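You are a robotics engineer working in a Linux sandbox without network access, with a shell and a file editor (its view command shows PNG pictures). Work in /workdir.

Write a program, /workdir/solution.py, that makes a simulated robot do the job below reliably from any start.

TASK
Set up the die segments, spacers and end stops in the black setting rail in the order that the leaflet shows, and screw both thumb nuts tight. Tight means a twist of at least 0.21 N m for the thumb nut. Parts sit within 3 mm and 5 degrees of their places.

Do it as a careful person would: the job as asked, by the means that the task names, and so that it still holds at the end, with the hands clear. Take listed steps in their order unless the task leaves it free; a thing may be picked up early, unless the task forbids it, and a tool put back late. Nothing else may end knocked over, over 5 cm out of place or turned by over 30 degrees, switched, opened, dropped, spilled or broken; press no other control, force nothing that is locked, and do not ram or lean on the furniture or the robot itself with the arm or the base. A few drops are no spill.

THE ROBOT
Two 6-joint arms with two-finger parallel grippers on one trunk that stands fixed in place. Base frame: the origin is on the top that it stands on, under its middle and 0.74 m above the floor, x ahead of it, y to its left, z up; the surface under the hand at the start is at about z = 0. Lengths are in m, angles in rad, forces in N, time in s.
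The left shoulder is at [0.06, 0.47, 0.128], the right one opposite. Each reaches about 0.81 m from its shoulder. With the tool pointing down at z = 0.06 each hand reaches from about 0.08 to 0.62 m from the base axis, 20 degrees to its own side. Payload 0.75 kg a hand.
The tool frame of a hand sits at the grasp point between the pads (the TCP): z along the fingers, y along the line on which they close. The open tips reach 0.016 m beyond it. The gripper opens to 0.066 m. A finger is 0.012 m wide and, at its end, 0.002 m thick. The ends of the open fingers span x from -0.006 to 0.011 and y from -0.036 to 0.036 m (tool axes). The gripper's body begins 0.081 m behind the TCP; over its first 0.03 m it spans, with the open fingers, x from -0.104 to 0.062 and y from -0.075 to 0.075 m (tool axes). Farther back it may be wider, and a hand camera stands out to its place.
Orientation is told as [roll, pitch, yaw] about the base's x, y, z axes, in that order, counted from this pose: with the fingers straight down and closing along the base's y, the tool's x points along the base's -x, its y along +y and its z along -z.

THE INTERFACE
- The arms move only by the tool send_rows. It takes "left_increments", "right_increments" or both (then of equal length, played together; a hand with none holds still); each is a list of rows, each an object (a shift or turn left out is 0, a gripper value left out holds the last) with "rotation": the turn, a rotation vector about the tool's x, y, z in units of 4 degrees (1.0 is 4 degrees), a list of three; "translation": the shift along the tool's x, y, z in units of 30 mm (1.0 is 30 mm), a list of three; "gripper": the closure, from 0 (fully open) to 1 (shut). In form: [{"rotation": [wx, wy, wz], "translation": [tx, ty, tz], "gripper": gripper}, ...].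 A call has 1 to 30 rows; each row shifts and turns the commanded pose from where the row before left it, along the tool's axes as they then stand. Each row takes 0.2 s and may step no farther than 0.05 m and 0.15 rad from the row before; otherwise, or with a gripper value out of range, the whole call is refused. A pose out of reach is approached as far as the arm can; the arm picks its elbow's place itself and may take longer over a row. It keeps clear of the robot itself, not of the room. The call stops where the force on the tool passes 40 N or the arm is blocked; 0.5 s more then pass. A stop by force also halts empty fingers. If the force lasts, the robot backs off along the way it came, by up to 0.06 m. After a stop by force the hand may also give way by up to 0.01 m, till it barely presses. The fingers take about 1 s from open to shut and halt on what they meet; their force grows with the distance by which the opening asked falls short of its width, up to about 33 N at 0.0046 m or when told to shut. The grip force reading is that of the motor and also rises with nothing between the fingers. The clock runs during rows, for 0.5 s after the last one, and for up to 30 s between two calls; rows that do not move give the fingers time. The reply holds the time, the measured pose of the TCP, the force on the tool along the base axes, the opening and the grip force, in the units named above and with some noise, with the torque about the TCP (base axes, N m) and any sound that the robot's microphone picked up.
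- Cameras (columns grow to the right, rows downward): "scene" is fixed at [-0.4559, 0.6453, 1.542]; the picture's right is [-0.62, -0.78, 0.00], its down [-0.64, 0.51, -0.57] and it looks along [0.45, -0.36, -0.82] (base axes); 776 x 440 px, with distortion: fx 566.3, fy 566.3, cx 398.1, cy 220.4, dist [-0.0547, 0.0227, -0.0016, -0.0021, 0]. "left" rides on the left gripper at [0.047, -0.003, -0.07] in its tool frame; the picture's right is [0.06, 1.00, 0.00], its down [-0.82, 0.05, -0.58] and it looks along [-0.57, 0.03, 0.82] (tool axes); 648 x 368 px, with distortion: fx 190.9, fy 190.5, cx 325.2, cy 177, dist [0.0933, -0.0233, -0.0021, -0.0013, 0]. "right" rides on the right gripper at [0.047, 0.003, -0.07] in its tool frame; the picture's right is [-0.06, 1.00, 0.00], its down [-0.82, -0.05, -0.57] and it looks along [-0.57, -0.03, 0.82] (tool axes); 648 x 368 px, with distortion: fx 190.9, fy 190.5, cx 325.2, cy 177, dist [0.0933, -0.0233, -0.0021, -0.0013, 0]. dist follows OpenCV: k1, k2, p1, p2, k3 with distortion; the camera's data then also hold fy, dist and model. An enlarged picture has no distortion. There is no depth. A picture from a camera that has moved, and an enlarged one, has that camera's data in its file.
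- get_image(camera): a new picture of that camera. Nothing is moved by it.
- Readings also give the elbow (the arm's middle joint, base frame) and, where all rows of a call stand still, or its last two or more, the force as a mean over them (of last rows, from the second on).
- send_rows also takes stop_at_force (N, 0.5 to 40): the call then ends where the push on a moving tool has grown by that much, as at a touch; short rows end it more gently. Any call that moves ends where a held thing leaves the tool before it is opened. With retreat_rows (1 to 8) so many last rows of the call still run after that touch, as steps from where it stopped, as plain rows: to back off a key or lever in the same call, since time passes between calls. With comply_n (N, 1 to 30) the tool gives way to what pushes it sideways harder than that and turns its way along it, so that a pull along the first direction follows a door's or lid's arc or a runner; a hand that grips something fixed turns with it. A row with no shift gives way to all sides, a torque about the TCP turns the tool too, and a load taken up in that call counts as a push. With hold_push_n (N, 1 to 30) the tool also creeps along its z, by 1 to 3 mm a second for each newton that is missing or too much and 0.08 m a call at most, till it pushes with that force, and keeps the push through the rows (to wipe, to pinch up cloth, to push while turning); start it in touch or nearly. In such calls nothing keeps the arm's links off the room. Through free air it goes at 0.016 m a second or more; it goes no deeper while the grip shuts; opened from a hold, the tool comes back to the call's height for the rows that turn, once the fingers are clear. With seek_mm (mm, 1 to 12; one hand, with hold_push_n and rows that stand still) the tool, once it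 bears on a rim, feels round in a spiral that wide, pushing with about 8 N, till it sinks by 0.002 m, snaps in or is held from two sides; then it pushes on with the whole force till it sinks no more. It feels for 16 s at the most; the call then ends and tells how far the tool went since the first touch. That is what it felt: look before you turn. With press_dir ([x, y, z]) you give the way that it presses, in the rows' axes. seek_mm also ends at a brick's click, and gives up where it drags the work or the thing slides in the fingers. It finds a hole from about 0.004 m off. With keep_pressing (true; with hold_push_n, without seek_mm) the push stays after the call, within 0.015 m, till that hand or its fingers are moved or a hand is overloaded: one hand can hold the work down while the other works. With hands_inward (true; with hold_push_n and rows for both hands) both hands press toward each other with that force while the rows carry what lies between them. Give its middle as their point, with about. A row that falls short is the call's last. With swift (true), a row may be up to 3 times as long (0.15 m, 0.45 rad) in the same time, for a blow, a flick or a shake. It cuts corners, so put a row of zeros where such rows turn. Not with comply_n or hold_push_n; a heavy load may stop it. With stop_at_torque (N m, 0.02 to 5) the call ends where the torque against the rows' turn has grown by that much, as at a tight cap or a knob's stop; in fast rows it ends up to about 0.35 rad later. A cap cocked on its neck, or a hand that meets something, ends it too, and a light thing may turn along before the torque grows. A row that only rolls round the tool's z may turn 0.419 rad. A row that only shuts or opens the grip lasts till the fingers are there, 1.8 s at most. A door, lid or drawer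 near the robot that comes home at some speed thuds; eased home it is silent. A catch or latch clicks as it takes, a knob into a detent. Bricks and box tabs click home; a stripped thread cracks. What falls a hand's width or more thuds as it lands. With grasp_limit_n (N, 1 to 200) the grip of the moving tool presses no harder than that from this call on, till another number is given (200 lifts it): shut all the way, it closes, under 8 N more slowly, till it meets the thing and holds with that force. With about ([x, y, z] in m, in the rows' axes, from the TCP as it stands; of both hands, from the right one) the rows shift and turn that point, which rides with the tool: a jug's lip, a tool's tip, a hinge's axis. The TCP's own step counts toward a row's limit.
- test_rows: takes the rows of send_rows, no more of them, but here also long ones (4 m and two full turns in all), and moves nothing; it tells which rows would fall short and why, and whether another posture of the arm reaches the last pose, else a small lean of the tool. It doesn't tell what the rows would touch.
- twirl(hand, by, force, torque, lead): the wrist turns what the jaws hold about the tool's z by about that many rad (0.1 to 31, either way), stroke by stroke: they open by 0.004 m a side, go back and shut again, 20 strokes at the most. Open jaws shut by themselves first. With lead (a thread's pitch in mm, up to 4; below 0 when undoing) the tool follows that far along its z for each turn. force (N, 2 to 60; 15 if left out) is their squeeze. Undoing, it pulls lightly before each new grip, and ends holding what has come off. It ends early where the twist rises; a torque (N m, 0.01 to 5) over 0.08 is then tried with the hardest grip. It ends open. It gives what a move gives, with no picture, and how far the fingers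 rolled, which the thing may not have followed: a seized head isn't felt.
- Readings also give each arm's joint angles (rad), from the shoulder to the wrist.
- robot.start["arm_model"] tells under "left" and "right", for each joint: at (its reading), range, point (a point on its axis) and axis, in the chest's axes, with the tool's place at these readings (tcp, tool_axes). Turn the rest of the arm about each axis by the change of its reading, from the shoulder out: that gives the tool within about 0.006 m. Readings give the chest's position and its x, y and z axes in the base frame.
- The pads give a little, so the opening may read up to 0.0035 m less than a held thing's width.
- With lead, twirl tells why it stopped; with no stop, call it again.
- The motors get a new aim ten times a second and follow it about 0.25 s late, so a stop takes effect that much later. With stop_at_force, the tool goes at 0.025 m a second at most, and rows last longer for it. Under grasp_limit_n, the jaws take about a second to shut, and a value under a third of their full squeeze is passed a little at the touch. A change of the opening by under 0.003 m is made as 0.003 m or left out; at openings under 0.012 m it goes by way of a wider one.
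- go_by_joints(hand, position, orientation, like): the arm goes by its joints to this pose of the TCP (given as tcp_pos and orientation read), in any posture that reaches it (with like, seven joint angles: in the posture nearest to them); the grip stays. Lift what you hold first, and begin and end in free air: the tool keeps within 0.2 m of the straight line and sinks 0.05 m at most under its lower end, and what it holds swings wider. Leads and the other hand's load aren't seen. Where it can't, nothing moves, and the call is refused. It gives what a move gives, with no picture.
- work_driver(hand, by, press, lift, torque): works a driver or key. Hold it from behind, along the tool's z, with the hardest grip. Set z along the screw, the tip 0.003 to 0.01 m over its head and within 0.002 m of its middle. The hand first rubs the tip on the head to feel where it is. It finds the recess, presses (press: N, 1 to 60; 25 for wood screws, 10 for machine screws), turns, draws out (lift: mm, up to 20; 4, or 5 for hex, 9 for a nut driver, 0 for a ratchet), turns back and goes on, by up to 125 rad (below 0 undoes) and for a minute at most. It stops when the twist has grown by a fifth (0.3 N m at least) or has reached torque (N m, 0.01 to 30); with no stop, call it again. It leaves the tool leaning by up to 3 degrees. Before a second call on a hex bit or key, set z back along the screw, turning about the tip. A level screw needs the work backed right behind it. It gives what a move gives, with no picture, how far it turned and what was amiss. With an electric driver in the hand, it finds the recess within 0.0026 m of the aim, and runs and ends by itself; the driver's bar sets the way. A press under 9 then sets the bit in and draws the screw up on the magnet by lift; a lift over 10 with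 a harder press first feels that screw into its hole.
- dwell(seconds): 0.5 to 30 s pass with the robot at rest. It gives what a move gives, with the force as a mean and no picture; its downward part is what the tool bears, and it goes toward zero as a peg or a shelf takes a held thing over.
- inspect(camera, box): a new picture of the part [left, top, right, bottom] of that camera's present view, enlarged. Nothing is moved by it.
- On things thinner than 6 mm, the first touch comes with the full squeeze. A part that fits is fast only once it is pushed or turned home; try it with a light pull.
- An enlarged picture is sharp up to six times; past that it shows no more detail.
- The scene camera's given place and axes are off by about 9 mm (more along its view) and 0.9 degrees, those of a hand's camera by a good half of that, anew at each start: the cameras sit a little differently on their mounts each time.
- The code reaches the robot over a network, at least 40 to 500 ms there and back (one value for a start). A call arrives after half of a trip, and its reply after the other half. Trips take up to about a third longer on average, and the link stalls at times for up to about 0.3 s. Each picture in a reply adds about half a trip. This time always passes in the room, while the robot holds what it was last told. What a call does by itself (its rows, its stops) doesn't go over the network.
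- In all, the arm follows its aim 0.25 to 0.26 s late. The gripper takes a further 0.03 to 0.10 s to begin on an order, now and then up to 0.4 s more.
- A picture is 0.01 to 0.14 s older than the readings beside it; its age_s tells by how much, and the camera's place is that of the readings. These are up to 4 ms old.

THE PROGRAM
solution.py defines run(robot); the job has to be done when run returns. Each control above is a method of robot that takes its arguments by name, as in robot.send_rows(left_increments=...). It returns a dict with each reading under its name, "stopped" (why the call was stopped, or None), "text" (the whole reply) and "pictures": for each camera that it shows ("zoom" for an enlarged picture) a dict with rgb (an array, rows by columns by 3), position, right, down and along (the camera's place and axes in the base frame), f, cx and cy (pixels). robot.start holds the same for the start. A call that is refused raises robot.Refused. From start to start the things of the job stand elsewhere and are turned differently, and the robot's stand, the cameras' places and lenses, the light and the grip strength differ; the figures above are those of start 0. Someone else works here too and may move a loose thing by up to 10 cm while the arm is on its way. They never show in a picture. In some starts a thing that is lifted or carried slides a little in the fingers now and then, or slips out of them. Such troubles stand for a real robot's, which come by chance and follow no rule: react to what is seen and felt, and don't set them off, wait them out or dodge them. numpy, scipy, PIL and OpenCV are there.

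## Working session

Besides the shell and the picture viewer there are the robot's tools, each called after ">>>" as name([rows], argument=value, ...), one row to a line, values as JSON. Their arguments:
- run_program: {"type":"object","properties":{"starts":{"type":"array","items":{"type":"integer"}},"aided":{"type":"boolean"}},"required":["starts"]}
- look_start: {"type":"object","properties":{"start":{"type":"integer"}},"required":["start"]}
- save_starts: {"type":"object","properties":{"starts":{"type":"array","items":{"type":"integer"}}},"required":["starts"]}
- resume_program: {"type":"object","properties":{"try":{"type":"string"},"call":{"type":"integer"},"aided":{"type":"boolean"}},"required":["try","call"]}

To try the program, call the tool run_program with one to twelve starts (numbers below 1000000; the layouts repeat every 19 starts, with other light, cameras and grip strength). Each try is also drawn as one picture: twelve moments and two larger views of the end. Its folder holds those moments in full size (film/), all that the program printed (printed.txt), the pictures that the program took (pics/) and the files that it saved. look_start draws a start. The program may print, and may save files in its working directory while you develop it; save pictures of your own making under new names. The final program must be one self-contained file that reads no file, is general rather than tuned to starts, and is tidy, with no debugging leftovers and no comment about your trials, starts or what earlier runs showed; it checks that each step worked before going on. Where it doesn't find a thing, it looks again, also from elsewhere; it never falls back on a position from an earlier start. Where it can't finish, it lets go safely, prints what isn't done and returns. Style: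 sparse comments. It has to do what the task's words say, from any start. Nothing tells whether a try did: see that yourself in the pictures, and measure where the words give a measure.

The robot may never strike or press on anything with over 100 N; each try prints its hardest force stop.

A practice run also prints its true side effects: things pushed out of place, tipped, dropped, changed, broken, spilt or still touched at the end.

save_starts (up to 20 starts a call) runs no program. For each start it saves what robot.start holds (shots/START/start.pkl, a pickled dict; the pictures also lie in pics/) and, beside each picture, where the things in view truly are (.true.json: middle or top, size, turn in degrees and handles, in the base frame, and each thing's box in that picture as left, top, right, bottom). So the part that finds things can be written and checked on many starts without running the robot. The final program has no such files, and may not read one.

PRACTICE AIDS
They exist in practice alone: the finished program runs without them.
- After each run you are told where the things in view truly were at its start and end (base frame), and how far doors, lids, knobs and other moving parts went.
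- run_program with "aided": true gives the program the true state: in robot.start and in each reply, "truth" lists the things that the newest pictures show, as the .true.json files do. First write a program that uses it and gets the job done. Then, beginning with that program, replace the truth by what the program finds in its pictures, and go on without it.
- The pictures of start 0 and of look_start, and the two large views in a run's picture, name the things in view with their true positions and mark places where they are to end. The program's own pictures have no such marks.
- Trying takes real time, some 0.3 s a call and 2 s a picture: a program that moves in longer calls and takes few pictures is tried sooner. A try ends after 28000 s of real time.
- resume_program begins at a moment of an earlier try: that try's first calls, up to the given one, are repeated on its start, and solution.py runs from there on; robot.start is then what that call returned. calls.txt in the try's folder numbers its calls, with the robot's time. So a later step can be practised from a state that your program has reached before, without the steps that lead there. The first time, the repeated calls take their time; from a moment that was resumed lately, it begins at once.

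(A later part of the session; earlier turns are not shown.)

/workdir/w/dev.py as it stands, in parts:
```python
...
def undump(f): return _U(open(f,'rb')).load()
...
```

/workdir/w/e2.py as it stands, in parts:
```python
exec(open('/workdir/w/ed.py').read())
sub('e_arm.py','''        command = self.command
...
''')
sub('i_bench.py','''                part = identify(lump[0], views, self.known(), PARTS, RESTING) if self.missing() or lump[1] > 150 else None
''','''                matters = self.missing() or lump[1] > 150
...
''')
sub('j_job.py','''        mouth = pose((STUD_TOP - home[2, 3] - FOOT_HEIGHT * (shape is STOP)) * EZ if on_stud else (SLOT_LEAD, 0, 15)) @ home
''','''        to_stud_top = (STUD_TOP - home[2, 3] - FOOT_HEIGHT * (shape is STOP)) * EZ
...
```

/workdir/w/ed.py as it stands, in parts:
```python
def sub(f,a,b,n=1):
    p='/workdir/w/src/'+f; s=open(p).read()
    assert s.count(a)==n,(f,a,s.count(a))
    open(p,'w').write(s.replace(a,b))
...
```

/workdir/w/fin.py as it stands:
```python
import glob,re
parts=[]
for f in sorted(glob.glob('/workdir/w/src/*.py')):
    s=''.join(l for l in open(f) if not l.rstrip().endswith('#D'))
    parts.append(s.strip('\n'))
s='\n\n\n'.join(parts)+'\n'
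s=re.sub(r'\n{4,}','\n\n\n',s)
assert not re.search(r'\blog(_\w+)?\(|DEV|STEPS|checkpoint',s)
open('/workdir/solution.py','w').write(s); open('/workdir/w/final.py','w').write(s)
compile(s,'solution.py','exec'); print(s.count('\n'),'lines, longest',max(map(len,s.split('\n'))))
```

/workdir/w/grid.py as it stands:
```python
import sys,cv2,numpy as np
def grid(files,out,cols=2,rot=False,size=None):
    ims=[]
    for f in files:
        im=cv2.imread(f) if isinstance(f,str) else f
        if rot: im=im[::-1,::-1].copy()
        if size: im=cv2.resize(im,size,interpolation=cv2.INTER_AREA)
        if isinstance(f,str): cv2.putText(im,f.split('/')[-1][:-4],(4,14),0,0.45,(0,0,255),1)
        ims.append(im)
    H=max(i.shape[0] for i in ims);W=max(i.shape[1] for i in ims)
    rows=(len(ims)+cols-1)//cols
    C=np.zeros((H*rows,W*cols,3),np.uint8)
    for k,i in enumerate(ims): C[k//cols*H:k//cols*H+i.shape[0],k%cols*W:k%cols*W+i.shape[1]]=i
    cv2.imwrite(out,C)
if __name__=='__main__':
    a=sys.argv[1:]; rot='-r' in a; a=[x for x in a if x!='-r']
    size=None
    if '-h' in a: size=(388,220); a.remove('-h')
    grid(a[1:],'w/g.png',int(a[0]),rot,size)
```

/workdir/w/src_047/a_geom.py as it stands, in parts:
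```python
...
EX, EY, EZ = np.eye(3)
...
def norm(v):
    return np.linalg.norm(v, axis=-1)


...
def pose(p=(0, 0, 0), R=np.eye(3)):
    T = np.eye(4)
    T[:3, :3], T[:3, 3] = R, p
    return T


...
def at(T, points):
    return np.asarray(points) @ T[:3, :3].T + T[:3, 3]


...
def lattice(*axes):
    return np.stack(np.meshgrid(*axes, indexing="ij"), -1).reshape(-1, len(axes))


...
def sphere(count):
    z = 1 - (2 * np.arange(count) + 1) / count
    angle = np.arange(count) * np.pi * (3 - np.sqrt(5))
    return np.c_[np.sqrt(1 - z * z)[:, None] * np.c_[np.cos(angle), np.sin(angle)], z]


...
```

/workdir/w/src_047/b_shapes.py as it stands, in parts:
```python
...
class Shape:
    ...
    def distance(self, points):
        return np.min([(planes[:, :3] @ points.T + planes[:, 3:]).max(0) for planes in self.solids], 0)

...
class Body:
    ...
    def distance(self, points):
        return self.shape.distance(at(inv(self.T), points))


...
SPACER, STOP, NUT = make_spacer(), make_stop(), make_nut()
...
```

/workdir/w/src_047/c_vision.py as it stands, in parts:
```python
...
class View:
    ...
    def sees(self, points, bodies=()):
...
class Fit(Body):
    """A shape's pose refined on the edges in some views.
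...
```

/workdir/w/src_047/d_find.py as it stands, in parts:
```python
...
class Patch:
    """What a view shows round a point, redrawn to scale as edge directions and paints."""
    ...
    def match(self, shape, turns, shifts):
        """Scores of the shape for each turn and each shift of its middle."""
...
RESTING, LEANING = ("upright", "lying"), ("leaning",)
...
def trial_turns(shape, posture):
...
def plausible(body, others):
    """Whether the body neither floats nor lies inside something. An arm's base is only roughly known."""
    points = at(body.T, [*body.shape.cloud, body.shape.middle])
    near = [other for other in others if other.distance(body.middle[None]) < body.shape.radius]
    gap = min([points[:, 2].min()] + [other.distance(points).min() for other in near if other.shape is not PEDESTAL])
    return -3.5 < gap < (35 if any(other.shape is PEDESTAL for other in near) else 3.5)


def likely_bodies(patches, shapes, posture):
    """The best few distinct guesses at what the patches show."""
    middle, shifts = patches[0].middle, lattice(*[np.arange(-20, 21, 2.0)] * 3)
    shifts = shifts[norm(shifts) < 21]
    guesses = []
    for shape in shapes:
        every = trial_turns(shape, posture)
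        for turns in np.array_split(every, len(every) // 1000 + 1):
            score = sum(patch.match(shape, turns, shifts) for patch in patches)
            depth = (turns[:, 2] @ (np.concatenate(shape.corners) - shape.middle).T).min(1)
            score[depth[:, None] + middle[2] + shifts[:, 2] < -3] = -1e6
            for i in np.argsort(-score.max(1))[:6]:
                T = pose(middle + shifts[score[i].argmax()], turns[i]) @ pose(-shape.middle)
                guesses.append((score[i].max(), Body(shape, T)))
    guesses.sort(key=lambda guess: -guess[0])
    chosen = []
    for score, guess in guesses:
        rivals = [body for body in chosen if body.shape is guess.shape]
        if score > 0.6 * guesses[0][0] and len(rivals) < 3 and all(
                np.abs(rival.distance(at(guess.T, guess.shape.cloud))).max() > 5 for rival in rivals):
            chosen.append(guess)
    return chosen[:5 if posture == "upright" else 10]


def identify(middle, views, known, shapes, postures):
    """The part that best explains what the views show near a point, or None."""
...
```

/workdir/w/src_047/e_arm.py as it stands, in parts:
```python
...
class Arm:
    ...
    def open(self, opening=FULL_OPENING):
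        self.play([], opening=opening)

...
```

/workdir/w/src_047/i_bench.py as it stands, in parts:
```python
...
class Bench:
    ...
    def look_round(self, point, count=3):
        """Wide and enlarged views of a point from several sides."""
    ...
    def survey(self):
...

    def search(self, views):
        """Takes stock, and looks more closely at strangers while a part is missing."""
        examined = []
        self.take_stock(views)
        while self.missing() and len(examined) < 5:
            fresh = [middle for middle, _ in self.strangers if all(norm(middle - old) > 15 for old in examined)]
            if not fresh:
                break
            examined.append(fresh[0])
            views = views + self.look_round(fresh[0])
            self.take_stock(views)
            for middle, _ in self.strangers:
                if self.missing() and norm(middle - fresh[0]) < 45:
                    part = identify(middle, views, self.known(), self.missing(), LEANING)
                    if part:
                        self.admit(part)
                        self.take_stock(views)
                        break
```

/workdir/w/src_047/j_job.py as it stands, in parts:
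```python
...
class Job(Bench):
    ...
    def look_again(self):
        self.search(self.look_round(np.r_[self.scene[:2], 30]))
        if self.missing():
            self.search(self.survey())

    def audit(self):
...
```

View /workdir/w/g.png

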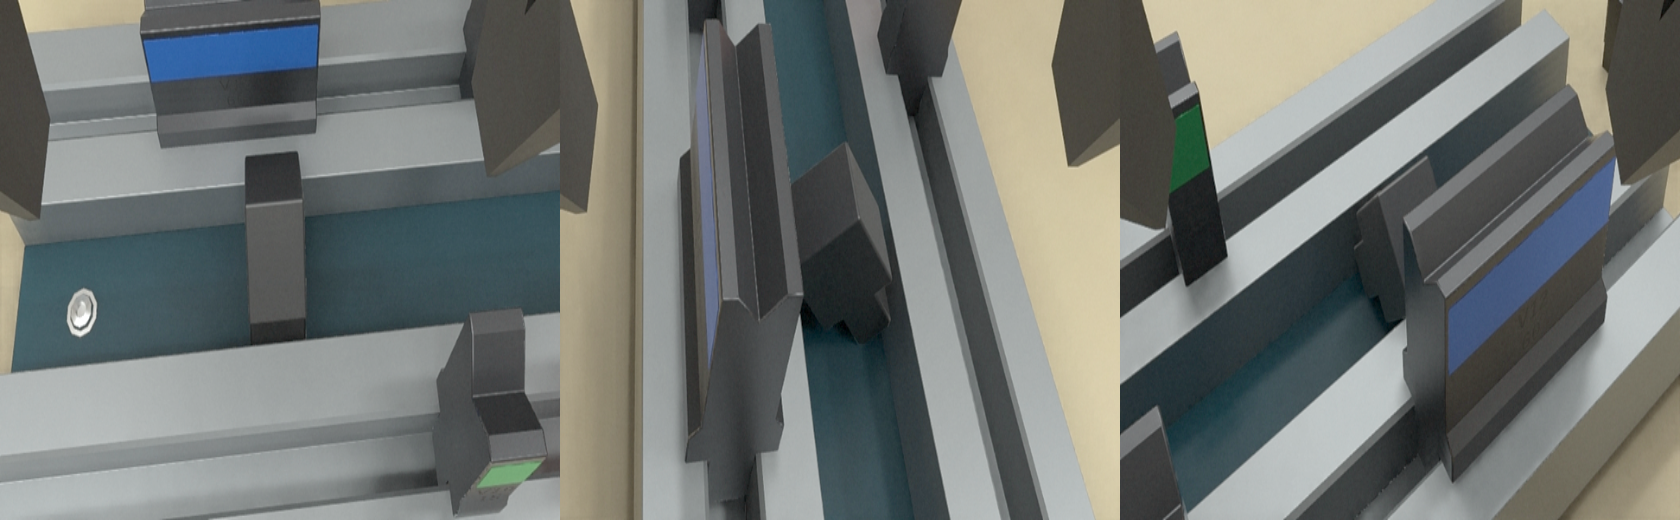

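```bash
cd /workdir; export OMP_NUM_THREADS=1 OPENBLAS_NUM_THREADS=1; cat > w/t7.py <<'E'
exec(open('/workdir/w/lib.py').read())
np.set_printoptions(precision=2)
job=undump(sorted(glob.glob('runs/046_start308/c0*.pk'))[0])
known=[b for b in job.known() if norm(b.middle-(319,0,27))>12 or b.shape is not SPACER]
for d,n in (('050_start422',63),('050_start422',84),('046_start308',63),('046_start308',103),('037_start61',63),('037_start61',82),('023_start42',63)):
    views=[v for v in map(load_view,sorted(glob.glob(f'runs/{d}/v0[01]*.pk'))) if 53<v.n<=n]
    middle=np.array([318.5,3,32.6])
    ball = middle + 25 * sphere(40) * (1, 1, 0.6) + 5 * EZ
    worth = [(view.sees(ball, known).mean() - 0.45) * view.f / norm(middle - view.eye) for view in views]
    views = [views[i] for i in np.argsort(worth)[::-1][:5] if worth[i] > max(0.04, 0.15 * max(worth))]
    patches = [Patch(view, middle, known) for view in views]
    t=time.time()
    shifts = lattice(*[np.arange(-20, 21, 2.0)] * 3); shifts = shifts[norm(shifts) < 21]
    shape=SPACER; every=trial_turns(shape,'leaning'); guesses=[]
    for turns in np.array_split(every, len(every) // 1000 + 1):
        score = sum(patch.match(shape, turns, shifts) for patch in patches)
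        for i in np.argsort(-score.max(1))[:100]:
            guesses.append((score[i].max(), Body(shape, pose(middle + shifts[score[i].argmax()], turns[i]) @ pose(-shape.middle))))
    guesses.sort(key=lambda g:-g[0])
    chosen=[]
    for k,(s,g) in enumerate(guesses):
        if len(chosen)<24 and all(np.abs(r.distance(at(g.T,shape.cloud))).max()>5 for _,_,r in chosen): chosen.append((k,s,g))
    print(d,n,[v.n for v in views],'t',round(time.time()-t,1)); t=time.time()
    out=[]
    for j,(k,s,g) in enumerate(chosen):
        f=Fit(shape,g.T,views,known,[4]*3+[.15]*3,(4,2.5,1.5,.8))
        if f.support>.36 or j==0: print('   ',j,k,'%.2f'%(s/guesses[0][0]),f.middle,f.T[:3,2],'%.2f'%f.support,plausible(f,known))
    print('   fit t',round(time.time()-t,1))
E
python3 w/t7.py
```

```text
050_start422 63 [56, 59, 63, 55, 58] t 2.4
    0 0 1.00 [318.79   8.82  36.86] [-0.   -0.69 -0.73] 0.40 True
    2 2 0.87 [319.15  10.59  26.1 ] [-0.   -0.73  0.68] 0.67 False
    3 3 0.87 [319.56   6.35  27.12] [ 0.01 -0.88 -0.47] 0.40 True
    4 5 0.87 [319.28  -0.73  25.65] [-0.01  0.66  0.75] 0.78 True
    5 6 0.84 [319.09   9.34  28.82] [ 0.02 -0.88  0.48] 0.42 False
    11 14 0.82 [319.19   6.55  26.07] [ 0.   -0.91 -0.42] 0.38 True
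    12 15 0.81 [319.22   5.91  27.42] [-0.01  1.    0.07] 0.38 False
    13 20 0.80 [318.99   9.11  36.92] [ 0.01 -0.66 -0.75] 0.46 True
    14 21 0.79 [319.74   8.88  23.26] [-0.01 -0.97  0.25] 0.37 False
    15 22 0.79 [319.11  -0.91  25.73] [-0.01  0.64  0.77] 0.74 True
    16 23 0.79 [319.09  10.53  26.4 ] [-0.01 -0.76  0.65] 0.66 False
    17 24 0.79 [319.44   3.31  26.94] [-0.01  0.98  0.19] 0.41 False
    19 27 0.78 [319.24  10.55  26.2 ] [-0.02 -0.75  0.66] 0.62 False
    20 28 0.78 [319.4    3.16  33.08] [-0.    0.89  0.46] 0.40 True
   fit t 1.4
050_start422 84 [77, 56, 59, 80, 63] t 2.2
    0 0 1.00 [319.21   5.73  33.64] [ 0.01 -0.73 -0.68] 0.28 True
    1 1 0.90 [319.17   6.29  27.16] [ 0.   -0.89 -0.46] 0.37 True
    5 6 0.86 [319.1   10.46  26.08] [-0.   -0.73  0.68] 0.62 False
    6 7 0.85 [319.13  -0.89  25.96] [-0.01  0.66  0.75] 0.64 True
    12 16 0.81 [319.12  -0.88  26.  ] [-0.01  0.65  0.76] 0.66 True
    16 22 0.78 [319.01   4.97  20.75] [ 0.   -0.97 -0.23] 0.38 False
    20 29 0.77 [319.41   9.03  36.94] [-0.01 -0.66 -0.75] 0.38 True
   fit t 1.6
046_start308 63 [56, 59, 63, 55, 58] t 2.3
    0 0 1.00 [319.26   5.78  33.1 ] [ 0.01 -0.74 -0.68] 0.34 True
    3 3 0.85 [319.18   3.29  26.5 ] [0.   0.98 0.18] 0.38 False
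    4 5 0.85 [319.39   3.58  30.91] [-0.02 -0.25 -0.97] 0.39 True
    5 6 0.84 [319.01   7.81  31.63] [-0.   -0.87  0.5 ] 0.45 False
    7 9 0.83 [319.29  10.52  25.88] [-0.   -0.73  0.68] 0.69 False
    8 10 0.82 [319.23   6.95  26.45] [ 0.01 -0.92 -0.4 ] 0.40 True
    13 16 0.80 [319.37  -0.86  25.93] [-0.01  0.65  0.76] 0.71 True
    14 17 0.80 [319.57   9.64  29.8 ] [-0.01 -0.96  0.28] 0.39 False
    17 21 0.79 [319.66   7.39  27.32] [-0.   -0.93  0.37] 0.40 False
    19 23 0.78 [319.25  10.45  26.15] [-0.01 -0.75  0.66] 0.69 False
    20 24 0.77 [319.51  -0.99  25.52] [-0.01  0.64  0.77] 0.63 True
    23 27 0.77 [319.5    3.24  27.55] [-0.01  0.97  0.22] 0.38 False
   fit t 1.7
046_start308 103 [56, 77, 96, 59, 103] t 2.6
    0 0 1.00 [319.27   9.02  37.53] [-0.   -0.65 -0.76] 0.37 True
    5 6 0.90 [319.34  -0.91  25.85] [-0.01  0.66  0.75] 0.68 True
    6 7 0.89 [319.94   4.87  20.25] [ 0.01 -0.98 -0.21] 0.38 False
    11 16 0.86 [319.25   9.01  37.56] [-0.   -0.65 -0.76] 0.36 True
    12 17 0.86 [319.35  -1.    25.78] [-0.01  0.64  0.77] 0.61 True
    14 19 0.85 [319.35  -0.91  25.86] [-0.    0.66  0.75] 0.66 True
    15 20 0.84 [319.44  10.48  26.12] [-0.01 -0.73  0.68] 0.57 False
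   fit t 1.7
037_start61 63 [56, 59, 63, 55, 58] t 2.1
    0 0 1.00 [319.15   9.16  36.6 ] [-0.01 -0.67 -0.74] 0.46 True
    2 2 0.88 [319.57   6.52  26.39] [ 0.   -0.89 -0.45] 0.40 True
    3 4 0.87 [318.78   9.34  28.64] [ 0.01 -0.88  0.47] 0.39 False
    4 5 0.87 [319.     8.94  25.32] [ 0.   -0.69  0.73] 0.56 False
    5 6 0.87 [318.95   6.57  25.71] [ 0.01 -0.91 -0.42] 0.39 True
    6 7 0.86 [319.27  -0.65  25.24] [-0.01  0.66  0.75] 0.75 True
    7 8 0.85 [319.     4.09  30.74] [-0.03 -0.22 -0.97] 0.37 True
    9 11 0.83 [318.93   5.91  27.24] [-0.01  1.    0.07] 0.41 False
    13 19 0.82 [319.05   9.22  36.65] [ 0.01 -0.67 -0.74] 0.46 True
    14 20 0.82 [319.13  12.74  25.87] [-0.   -0.99  0.12] 0.42 False
    16 24 0.80 [319.37   4.19  29.27] [ 0.04 -0.27 -0.96] 0.38 True
    18 26 0.79 [318.65  -3.59  24.83] [0.02 0.73 0.68] 0.40 False
    19 27 0.78 [319.11  10.52  26.05] [-0.   -0.76  0.65] 0.66 False
    20 28 0.78 [319.19   3.32  26.44] [-0.01  0.98  0.19] 0.40 False
    22 33 0.77 [319.05  12.71  25.98] [ 0.   -1.    0.08] 0.48 False
   fit t 1.5
037_start61 82 [69, 56, 75, 78, 72] t 2.1
    0 0 1.00 [319.17   5.89  27.56] [ 0.01 -0.89 -0.45] 0.32 True
    1 1 0.99 [319.29   9.23  36.99] [-0.   -0.64 -0.77] 0.37 True
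    2 2 0.98 [319.04  -0.6   25.35] [-0.    0.65  0.76] 0.68 True
    3 4 0.97 [318.83   4.11  22.49] [-0.   -0.98 -0.21] 0.38 False
    4 5 0.97 [319.01  -0.61  25.35] [0.   0.65 0.76] 0.68 True
    14 22 0.90 [319.14  10.45  26.03] [-0.   -0.75  0.66] 0.44 False
    21 30 0.87 [319.07  10.68  25.54] [-0.   -0.75  0.66] 0.50 False
    22 31 0.87 [319.17  -0.48  25.53] [-0.    0.65  0.76] 0.62 True
    23 34 0.86 [318.85  12.26  24.69] [ 0.01 -0.97  0.25] 0.39 False
   fit t 1.5
023_start42 63 [56, 59, 63, 55, 58] t 2.2
    0 0 1.00 [318.67   8.44  36.43] [-0.01 -0.72 -0.69] 0.33 True
    2 2 0.92 [318.71   6.37  26.5 ] [ 0.   -0.89 -0.46] 0.43 True
    4 6 0.89 [318.94  12.61  25.69] [-0.   -0.99  0.12] 0.44 False
    5 7 0.89 [318.95   8.6   25.  ] [-0.02 -0.68  0.74] 0.48 False
    6 8 0.89 [318.86  -0.66  25.28] [-0.    0.65  0.76] 0.67 True
    7 9 0.88 [318.69  -0.31  26.33] [-0.01  0.59  0.8 ] 0.49 True
    8 10 0.88 [319.3    5.6   27.72] [0.03 1.   0.09] 0.38 False
    9 11 0.88 [319.07   4.51  28.59] [ 0.04 -0.26 -0.97] 0.38 True
    10 15 0.86 [318.58   8.66  22.42] [ 0.02 -0.92  0.39] 0.41 False
    11 16 0.86 [318.67   9.22  36.69] [-0.   -0.66 -0.75] 0.45 True
    13 18 0.85 [318.85   7.05  25.11] [-0.   -0.93 -0.37] 0.37 True
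    17 25 0.83 [318.63   3.45  25.34] [0.01 0.99 0.13] 0.41 False
    19 29 0.83 [318.98  11.92  27.17] [-0.02 -0.78  0.62] 0.50 False
    20 30 0.82 [318.85  10.85  25.79] [-0.01 -0.74  0.67] 0.59 False
   fit t 1.6
```

```bash
cd /workdir; export OMP_NUM_THREADS=1 OPENBLAS_NUM_THREADS=1; cat > w/e3.py <<'E'
exec(open('/workdir/w/ed.py').read())
sub('d_find.py','''    guesses = []
    for shape in shapes:
''','''    per_shape, in_all = {"upright": (3, 5), "lying": (4, 10), "leaning": (30, 45)}[posture]
    guesses = []
    for shape in shapes:
''')
sub('d_find.py','np.argsort(-score.max(1))[:6]','np.argsort(-score.max(1))[:2 * per_shape]')
sub('d_find.py','len(rivals) < 3 and','len(rivals) < per_shape and')
sub('d_find.py','chosen[:5 if posture == "upright" else 10]','chosen[:in_all]')
sub('d_find.py','The best few distinct','The best distinct')
sub('i_bench.py','def search(self, views):','def search(self, views, sides=3):')
sub('i_bench.py','self.look_round(fresh[0])','self.look_round(fresh[0], sides)')
sub('j_job.py','''                    self.search(self.survey())
                    patience -= 9''','''                    print(f"Looking again: the {due[0].shape.name} has not been found")
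                    self.search(self.survey(), 6)
                    patience -= 9''')
E
python3 w/e3.py; cat > w/t8.py <<'E'
exec(open('/workdir/w/lib.py').read())
np.set_printoptions(precision=2)
job=undump(sorted(glob.glob('runs/046_start308/c0*.pk'))[0])
known=[b for b in job.known() if norm(b.middle-(319,0,27))>12 or b.shape is not SPACER]
for d,n in (('050_start422',63),('050_start422',84),('046_start308',63),('046_start308',103),('037_start61',63),('037_start61',82),('023_start42',63)):
    views=[v for v in map(load_view,sorted(glob.glob(f'runs/{d}/v0[01]*.pk'))) if 53<v.n<=n]
    t=time.time(); identify(np.array([318.5,3,32.6]),views,known,[SPACER],LEANING); print(round(time.time()-t,1))
# empty places must not yield a part
known=known+[identify(np.array([318.5,3,32.6]),views,known,[SPACER],LEANING)]
for m in ((355,17,27),(283,10,33),(347,37,20)):
    print(identify(np.array(m,float),views,known,[SPACER],LEANING))
E
python3 w/t8.py
```

```text
   0     0     identify spacer [319.28 -0.73 25.65] up [-0.01 0.66 0.75] sup 0.78 paint 0.39 merit 7139 rival 0.42 leaning
5.0
   0     0     identify spacer [319.12 -0.88 26.] up [-0.01 0.65 0.76] sup 0.66 paint 0.39 merit 5312 rival 0.31 leaning
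4.7
   0     0     identify spacer [319.37 -0.86 25.93] up [-0.01 0.65 0.76] sup 0.71 paint 0.39 merit 6146 rival 0.36 leaning
4.4
   0     0     identify spacer [319.34 -0.91 25.85] up [-0.01 0.66 0.75] sup 0.68 paint 0.39 merit 6178 rival 0.31 leaning
4.8
   0     0     identify spacer [319.27 -0.65 25.24] up [-0.01 0.66 0.75] sup 0.75 paint 0.40 merit 6813 rival 0.44 leaning
4.9
   0     0     identify spacer [319.04 -0.6 25.35] up [-0. 0.65 0.76] sup 0.68 paint 0.39 merit 6879 rival 0.29 leaning
4.8
   0     0     identify spacer [318.86 -0.66 25.28] up [-0. 0.65 0.76] sup 0.67 paint 0.39 merit 5686 rival 0.51 leaning
4.5
   0     0     identify spacer [318.86 -0.66 25.28] up [-0. 0.65 0.76] sup 0.67 paint 0.39 merit 5686 rival 0.51 leaning
   0     0     identify spacer [346.69 22.02 45.47] up [-0.02 -0.81 0.58] sup 0.27 paint -0.05 merit -905 rival 1.88 leaning
None
   0     0     identify spacer [299.43 6.49 43.79] up [-0.02 -0.03 -1.] sup 0.28 paint 0.03 merit -658 rival 1.97 leaning
None
None
```

```bash
cd /workdir && python3 w/fin.py && cp solution.py w/final_051.py && wc solution.py && awk '{ if (length>m) m=length } END {print m}' solution.py && diff w/final_047.py solution.py; python3 -c "import ast;ast.parse(open('solution.py').read())"
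```

```text
2059 lines, longest 120
 2059 11921 97981 solution.py
120
731c731
<     """The best few distinct guesses at what the patches show."""
---
>     """The best distinct guesses at what the patches show."""
733a734
>     per_shape, in_all = {"upright": (3, 5), "lying": (4, 10), "leaning": (30, 45)}[posture]
741c742
<             for i in np.argsort(-score.max(1))[:6]:
---
>             for i in np.argsort(-score.max(1))[:2 * per_shape]:
748c749
<         if score > 0.6 * guesses[0][0] and len(rivals) < 3 and all(
---
>         if score > 0.6 * guesses[0][0] and len(rivals) < per_shape and all(
751c752
<     return chosen[:5 if posture == "upright" else 10]
---
>     return chosen[:in_all]
1607c1608
<     def search(self, views):
---
>     def search(self, views, sides=3):
1616c1617
<             views = views + self.look_round(fresh[0])
---
>             views = views + self.look_round(fresh[0], sides)
2025c2026,2027
<                     self.search(self.survey())
---
>                     print(f"Looking again: the {due[0].shape.name} has not been found")
>                     self.search(self.survey(), 6)
```

>>> run_program(starts=[441,460,437,445,452,472])

```text
start 441: the program ran to its end; ended at 1177 s after 819 calls; force stops 0; side effects: none; picture: runs/051_start441/film.png
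truly, at the start (base frame, m): end stop middle [0.318, 0.412, 0.047], turned -90.0 degrees; long yellow die segment middle [0.41, 0.519, 0.031], turned 28.0 degrees; short yellow die segment middle [0.317, 0.349, 0.044], turned -90.0 degrees; middle yellow die segment middle [0.238, 0.409, 0.031], turned 94.0 degrees; spacer block middle [0.207, 0.173, 0.022], turned 128.0 degrees; middle blue die segment middle [0.413, 0.021, 0.031], turned -82.0 degrees; long blue die segment middle [0.467, 0.488, 0.031], turned 79.0 degrees; short blue die segment middle [0.402, 0.371, 0.044], turned -90.0 degrees; spacer block middle [0.359, -0.349, 0.026], turned 90.0 degrees; short green die segment middle [0.317, -0.408, 0.044], turned -90.0 degrees; middle green die segment middle [0.435, -0.168, 0.031], turned -166.0 degrees; long green die segment middle [0.237, -0.217, 0.031], turned 21.0 degrees; end stop middle [0.318, -0.472, 0.047], turned -90.0 degrees; thumb nut middle [0.29, -0.051, 0.009], turned 55.0 degrees; thumb nut middle [0.509, -0.4, 0.009], turned 13.0 degrees; longest yellow die segment middle [0.402, 0.302, 0.044], turned -90.0 degrees
truly, at the end (base frame, m): end stop middle [0.36, 0.129, 0.047], turned -90.0 degrees; long yellow die segment middle [0.36, 0.091, 0.044], turned -90.0 degrees; short yellow die segment middle [0.36, 0.064, 0.044], turned 90.0 degrees; middle yellow die segment middle [0.36, 0.044, 0.044], turned 90.0 degrees; spacer block middle [0.36, 0.021, 0.035], turned 90.0 degrees; middle blue die segment middle [0.36, -0.002, 0.044], turned -91.0 degrees; long blue die segment middle [0.36, -0.034, 0.044], turned 89.0 degrees; short blue die segment middle [0.36, -0.062, 0.044], turned -90.0 degrees; spacer block middle [0.36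, -0.079, 0.035], turned 90.0 degrees; short green die segment middle [0.36, -0.098, 0.044], turned -90.0 degrees; middle green die segment middle [0.36, -0.118, 0.044], turned -90.0 degrees; long green die segment middle [0.36, -0.151, 0.044], turned -90.0 degrees; end stop middle [0.36, -0.191, 0.047], turned 90.0 degrees; thumb nut middle [0.36, 0.13, 0.083], turned -52.0 degrees; thumb nut middle [0.36, -0.19, 0.083], turned -2.0 degrees; longest green die segment middle [0.403, -0.46, 0.044], turned -90.0 degrees
The thumb nut holds a twist of 0.42 N m.
Looking again: the left arm: stopped in row 8 (left hand): the held thing left the tool; the commanded pose is now the measured one
Looking again: the spacer is not where it was
The thumb nut holds a twist of 0.39 N m.
All parts are in their places and both thumb nuts are tight.

start 460: the program ran to its end; ended at 1277 s after 676 calls; force stops 0; side effects: none; picture: runs/051_start460/film.png
truly, at the start (base frame, m): end stop middle [0.318, 0.412, 0.047], turned -90.0 degrees; long yellow die segment middle [0.41, 0.519, 0.031], turned 28.0 degrees; short yellow die segment middle [0.317, 0.349, 0.044], turned -90.0 degrees; middle yellow die segment middle [0.238, 0.409, 0.031], turned 94.0 degrees; spacer block middle [0.207, 0.173, 0.022], turned 128.0 degrees; middle blue die segment middle [0.413, 0.021, 0.031], turned -82.0 degrees; long blue die segment middle [0.467, 0.488, 0.031], turned 79.0 degrees; short blue die segment middle [0.402, 0.371, 0.044], turned -90.0 degrees; spacer block middle [0.359, -0.349, 0.026], turned 90.0 degrees; short green die segment middle [0.317, -0.408, 0.044], turned -90.0 degrees; middle green die segment middle [0.435, -0.168, 0.031],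 turned -166.0 degrees; long green die segment middle [0.237, -0.217, 0.031], turned 21.0 degrees; end stop middle [0.318, -0.472, 0.047], turned -90.0 degrees; thumb nut middle [0.29, -0.051, 0.009], turned 55.0 degrees; thumb nut middle [0.509, -0.4, 0.009], turned 13.0 degrees; longest yellow die segment middle [0.402, 0.302, 0.044], turned -90.0 degrees
truly, at the end (base frame, m): end stop middle [0.36, 0.129, 0.047], turned -90.0 degrees; long yellow die segment middle [0.36, 0.091, 0.044], turned -90.0 degrees; short yellow die segment middle [0.36, 0.064, 0.044], turned 90.0 degrees; middle yellow die segment middle [0.36, 0.044, 0.044], turned -90.0 degrees; spacer block middle [0.36, 0.021, 0.035], turned 90.0 degrees; middle blue die segment middle [0.36, -0.002, 0.044], turned -90.0 degrees; long blue die segment middle [0.36, -0.035, 0.044], turned -90.0 degrees; short blue die segment middle [0.36, -0.063, 0.044], turned 90.0 degrees; spacer block middle [0.36, -0.08, 0.035], turned 90.0 degrees; short green die segment middle [0.36, -0.098, 0.044], turned -90.0 degrees; middle green die segment middle [0.36, -0.118, 0.044], turned 90.0 degrees; long green die segment middle [0.36, -0.151, 0.044], turned -90.0 degrees; end stop middle [0.36, -0.19, 0.047], turned 90.0 degrees; thumb nut middle [0.36, 0.13, 0.083], turned 35.0 degrees; thumb nut middle [0.36, -0.19, 0.083], turned 88.0 degrees; longest green die segment middle [0.403, -0.46, 0.044], turned -90.0 degrees
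The thumb nut holds a twist of 0.39 N m.
Looking again: the thumb nut is not where it was
The thumb nut holds a twist of 0.43 N m.
All parts are in their places and both thumb nuts are tight.

start 437: the program ran to its end; ended at 1271 s after 689 calls; force stops 0; side effects: none; picture: runs/051_start437/film.png
truly, at the start (base frame, m): end stop middle [0.318, 0.412, 0.047], turned -90.0 degrees; long yellow die segment middle [0.273, -0.101, 0.031], turned 38.0 degrees; short yellow die segment middle [0.317, 0.349, 0.044], turned -90.0 degrees; middle yellow die segment middle [0.265, 0.246, 0.031], turned 120.0 degrees; spacer block middle [0.264, 0.383, 0.022], turned -1.0 degrees; middle blue die segment middle [0.352, -0.242, 0.027], turned 26.0 degrees; long blue die segment middle [0.285, 0.074, 0.031], turned -58.0 degrees; short blue die segment middle [0.403, 0.371, 0.044], turned -90.0 degrees; spacer block middle [0.462, -0.305, 0.022], turned 9.0 degrees; short green die segment middle [0.317, -0.408, 0.044], turned -90.0 degrees; middle green die segment middle [0.205, -0.038, 0.031], turned 46.0 degrees; long green die segment middle [0.446, -0.114, 0.013], turned -112.0 degrees; end stop middle [0.318, -0.472, 0.047], turned -90.0 degrees; thumb nut middle [0.133, 0.124, 0.009], turned -127.0 degrees; thumb nut middle [0.514, -0.209, 0.009], turned -59.0 degrees; longest blue die segment middle [0.403, -0.337, 0.044], turned -90.0 degrees
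truly, at the end (base frame, m): end stop middle [0.36, 0.129, 0.047], turned -90.0 degrees; long yellow die segment middle [0.36, 0.091, 0.044], turned -90.0 degrees; short yellow die segment middle [0.36, 0.064, 0.044], turned -90.0 degrees; middle yellow die segment middle [0.36, 0.044, 0.044], turned 90.0 degrees; spacer block middle [0.36, 0.021, 0.035], turned -90.0 degrees; middle blue die segment middle [0.36, -0.002, 0.044], turned -89.0 degrees; long blue die segment middle [0.36, -0.034, 0.044], turned -89.0 degrees; short blue die segment middle [0.36, -0.062, 0.044], turned -90.0 degrees; spacer block middle [0.36, -0.08, 0.035], turned -90.0 degrees; short green die segment middle [0.36, -0.098, 0.044], turned -90.0 degrees; middle green die segment middle [0.36, -0.118, 0.044], turned 90.0 degrees; long green die segment middle [0.36, -0.151, 0.044], turned 90.0 degrees; end stop middle [0.36, -0.19, 0.047], turned 90.0 degrees; thumb nut middle [0.36, 0.13, 0.083], turned 153.0 degrees; thumb nut middle [0.36, -0.19, 0.083], turned -20.0 degrees; longest green die segment middle [0.403, -0.46, 0.044], turned -90.0 degrees
The thumb nut holds a twist of 0.45 N m.
The thumb nut holds a twist of 0.46 N m.
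All parts are in their places and both thumb nuts are tight.

start 445: the program ran to its end; ended at 1077 s after 642 calls; force stops 0; side effects: none; picture: runs/051_start445/film.png
truly, at the start (base frame, m): end stop middle [0.318, 0.412, 0.047], turned -90.0 degrees; long yellow die segment middle [0.26, -0.085, 0.031], turned -109.0 degrees; short yellow die segment middle [0.317, 0.349, 0.044], turned -90.0 degrees; middle yellow die segment middle [0.314, 0.495, 0.031], turned 139.0 degrees; spacer block middle [0.356, 0.295, 0.028], turned 3.0 degrees; middle blue die segment middle [0.241, -0.284, 0.031], turned -6.0 degrees; long blue die segment middle [0.252, 0.286, 0.031], turned 12.0 degrees; short blue die segment middle [0.402, 0.371, 0.044], turned -90.0 degrees; spacer block middle [0.235, -0.215, 0.022], turned 151.0 degrees; short green die segment middle [0.317, -0.408, 0.044], turned -90.0 degrees; middle green die segment middle [0.171, -0.158, 0.031], turned -122.0 degrees; long green die segment middle [0.471, -0.038, 0.031], turned -147.0 degrees; end stop middle [0.318, -0.472, 0.047], turned -90.0 degrees; thumb nut middle [0.119, 0.111, 0.009], turned -54.0 degrees; thumb nut middle [0.2, -0.359, 0.009], turned 28.0 degrees; longest yellow die segment middle [0.402, 0.302, 0.044], turned -90.0 degrees
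truly, at the end (base frame, m): end stop middle [0.36, 0.129, 0.047], turned -90.0 degrees; long yellow die segment middle [0.36, 0.091, 0.044], turned 90.0 degrees; short yellow die segment middle [0.36, 0.063, 0.044], turned -90.0 degrees; middle yellow die segment middle [0.36, 0.043, 0.044], turned 90.0 degrees; spacer block middle [0.36, 0.021, 0.035], turned -90.0 degrees; middle blue die segment middle [0.36, -0.002, 0.044], turned -90.0 degrees; long blue die segment middle [0.36, -0.035, 0.044], turned -90.0 degrees; short blue die segment middle [0.36, -0.062, 0.044], turned 90.0 degrees; spacer block middle [0.36, -0.08, 0.035], turned -90.0 degrees; short green die segment middle [0.36, -0.097, 0.044], turned 90.0 degrees; middle green die segment middle [0.36, -0.119, 0.044], turned -90.0 degrees; long green die segment middle [0.36, -0.152, 0.044], turned -90.0 degrees; end stop middle [0.36, -0.19, 0.047], turned 90.0 degrees; thumb nut middle [0.36, 0.13, 0.083], turned -103.0 degrees; thumb nut middle [0.36, -0.19, 0.083], turned -55.0 degrees; longest green die segment middle [0.403, -0.46, 0.044], turned -90.0 degrees
The thumb nut holds a twist of 0.39 N m.
The thumb nut holds a twist of 0.42 N m.
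All parts are in their places and both thumb nuts are tight.

start 452: the program ran to its end; ended at 1342 s after 760 calls; force stops 0; side effects: none; picture: runs/051_start452/film.png
truly, at the start (base frame, m): end stop middle [0.317, 0.412, 0.047], turned -90.0 degrees; long yellow die segment middle [0.211, 0.332, 0.031], turned 144.0 degrees; short yellow die segment middle [0.317, 0.349, 0.044], turned -90.0 degrees; middle yellow die segment middle [0.261, 0.413, 0.031], turned 156.0 degrees; spacer block middle [0.359, 0.316, 0.028], turned -133.0 degrees; middle blue die segment middle [0.324, -0.559, 0.031], turned 82.0 degrees; long blue die segment middle [0.262, 0.09, 0.031], turned -78.0 degrees; short blue die segment middle [0.402, 0.371, 0.044], turned -90.0 degrees; spacer block middle [0.362, -0.412, 0.028], turned 150.0 degrees; short green die segment middle [0.318, -0.408, 0.044], turned -90.0 degrees; middle green die segment middle [0.455, -0.436, 0.031], turned 82.0 degrees; long green die segment middle [0.265, -0.147, 0.031], turned -153.0 degrees; end stop middle [0.318, -0.472, 0.047], turned -90.0 degrees; thumb nut middle [0.437, -0.039, 0.009], turned -151.0 degrees; thumb nut middle [0.099, -0.106, 0.009], turned 145.0 degrees; longest yellow die segment middle [0.402, 0.302, 0.044], turned -90.0 degrees
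truly, at the end (base frame, m): end stop middle [0.36, 0.13, 0.047], turned -90.0 degrees; long yellow die segment middle [0.36, 0.092, 0.044], turned 90.0 degrees; short yellow die segment middle [0.36, 0.064, 0.044], turned -90.0 degrees; middle yellow die segment middle [0.36, 0.044, 0.044], turned 90.0 degrees; spacer block middle [0.36, 0.022, 0.035], turned 90.0 degrees; middle blue die segment middle [0.36, -0.001, 0.044], turned 90.0 degrees; long blue die segment middle [0.36, -0.033, 0.044], turned -90.0 degrees; short blue die segment middle [0.36, -0.061, 0.044], turned -90.0 degrees; spacer block middle [0.36, -0.08, 0.035], turned -90.0 degrees; short green die segment middle [0.36, -0.099, 0.044], turned -90.0 degrees; middle green die segment middle [0.36, -0.119, 0.044], turned 90.0 degrees; long green die segment middle [0.36, -0.152, 0.044], turned -90.0 degrees; end stop middle [0.36, -0.19, 0.047], turned 90.0 degrees; thumb nut middle [0.36, 0.13, 0.083], turned 100.0 degrees; thumb nut middle [0.36, -0.19, 0.083], turned 75.0 degrees; longest green die segment middle [0.403, -0.46, 0.044], turned -90.0 degrees
The thumb nut holds a twist of 0.42 N m.
Looking again: the left arm: stopped in row 6 (left hand): the held thing left the tool; the commanded pose is now the measured one
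The thumb nut holds a twist of 0.42 N m.
All parts are in their places and both thumb nuts are tight.

start 472: the program ran to its end; ended at 1489 s after 788 calls; force stops 0; side effects: none; picture: runs/051_start472/film.png
truly, at the start (base frame, m): end stop middle [0.218, 0.412, 0.047], turned -90.0 degrees; long yellow die segment middle [0.381, 0.385, 0.031], turned 124.0 degrees; short yellow die segment middle [0.217, 0.349, 0.044], turned -90.0 degrees; middle yellow die segment middle [0.33, 0.151, 0.031], turned -87.0 degrees; spacer block middle [0.263, 0.488, 0.022], turned 12.0 degrees; middle blue die segment middle [0.372, -0.199, 0.031], turned 25.0 degrees; long blue die segment middle [0.368, 0.07, 0.031], turned -18.0 degrees; short blue die segment middle [0.302, 0.371, 0.044], turned -90.0 degrees; spacer block middle [0.096, -0.359, 0.022], turned -97.0 degrees; short green die segment middle [0.218, -0.408, 0.044], turned -90.0 degrees; middle green die segment middle [0.145, -0.468, 0.054], turned 100.0 degrees; long green die segment middle [0.384, -0.136, 0.031], turned 2.0 degrees; end stop middle [0.218, -0.472, 0.047], turned -90.0 degrees; thumb nut middle [0.142, 0.001, 0.009], turned -5.0 degrees; thumb nut middle [0.201, -0.563, 0.009], turned 150.0 degrees; longest green die segment middle [0.303, -0.46, 0.044], turned -90.0 degrees
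truly, at the end (base frame, m): end stop middle [0.26, 0.129, 0.047], turned -90.0 degrees; long yellow die segment middle [0.26, 0.091, 0.044], turned 90.0 degrees; short yellow die segment middle [0.26, 0.064, 0.044], turned -90.0 degrees; middle yellow die segment middle [0.26, 0.044, 0.044], turned -90.0 degrees; spacer block middle [0.26, 0.021, 0.035], turned 90.0 degrees; middle blue die segment middle [0.26, -0.002, 0.044], turned 90.0 degrees; long blue die segment middle [0.26, -0.034, 0.044], turned -89.0 degrees; short blue die segment middle [0.26, -0.062, 0.044], turned 89.0 degrees; spacer block middle [0.26, -0.08, 0.035], turned -90.0 degrees; short green die segment middle [0.26, -0.099, 0.044], turned -90.0 degrees; middle green die segment middle [0.26, -0.119, 0.044], turned 90.0 degrees; long green die segment middle [0.26, -0.151, 0.044], turned 90.0 degrees; end stop middle [0.26, -0.191, 0.047], turned 90.0 degrees; thumb nut middle [0.26, 0.13, 0.083], turned -29.0 degrees; thumb nut middle [0.26, -0.19, 0.083], turned 94.0 degrees; longest green die segment middle [0.303, -0.46, 0.044], turned -90.0 degrees
The thumb nut holds a twist of 0.41 N m.
Looking again: the right arm: stopped in row 6 (right hand): the held thing left the tool; the commanded pose is now the measured one
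Looking again: the spacer is not where it was
Looking again: the green 25 mm die segment cannot be reached
Looking again: the green 25 mm die segment cannot be reached
Looking again: the green 25 mm die segment cannot be reached
The thumb nut holds a twist of 0.38 N m.
All parts are in their places and both thumb nuts are tight.
```

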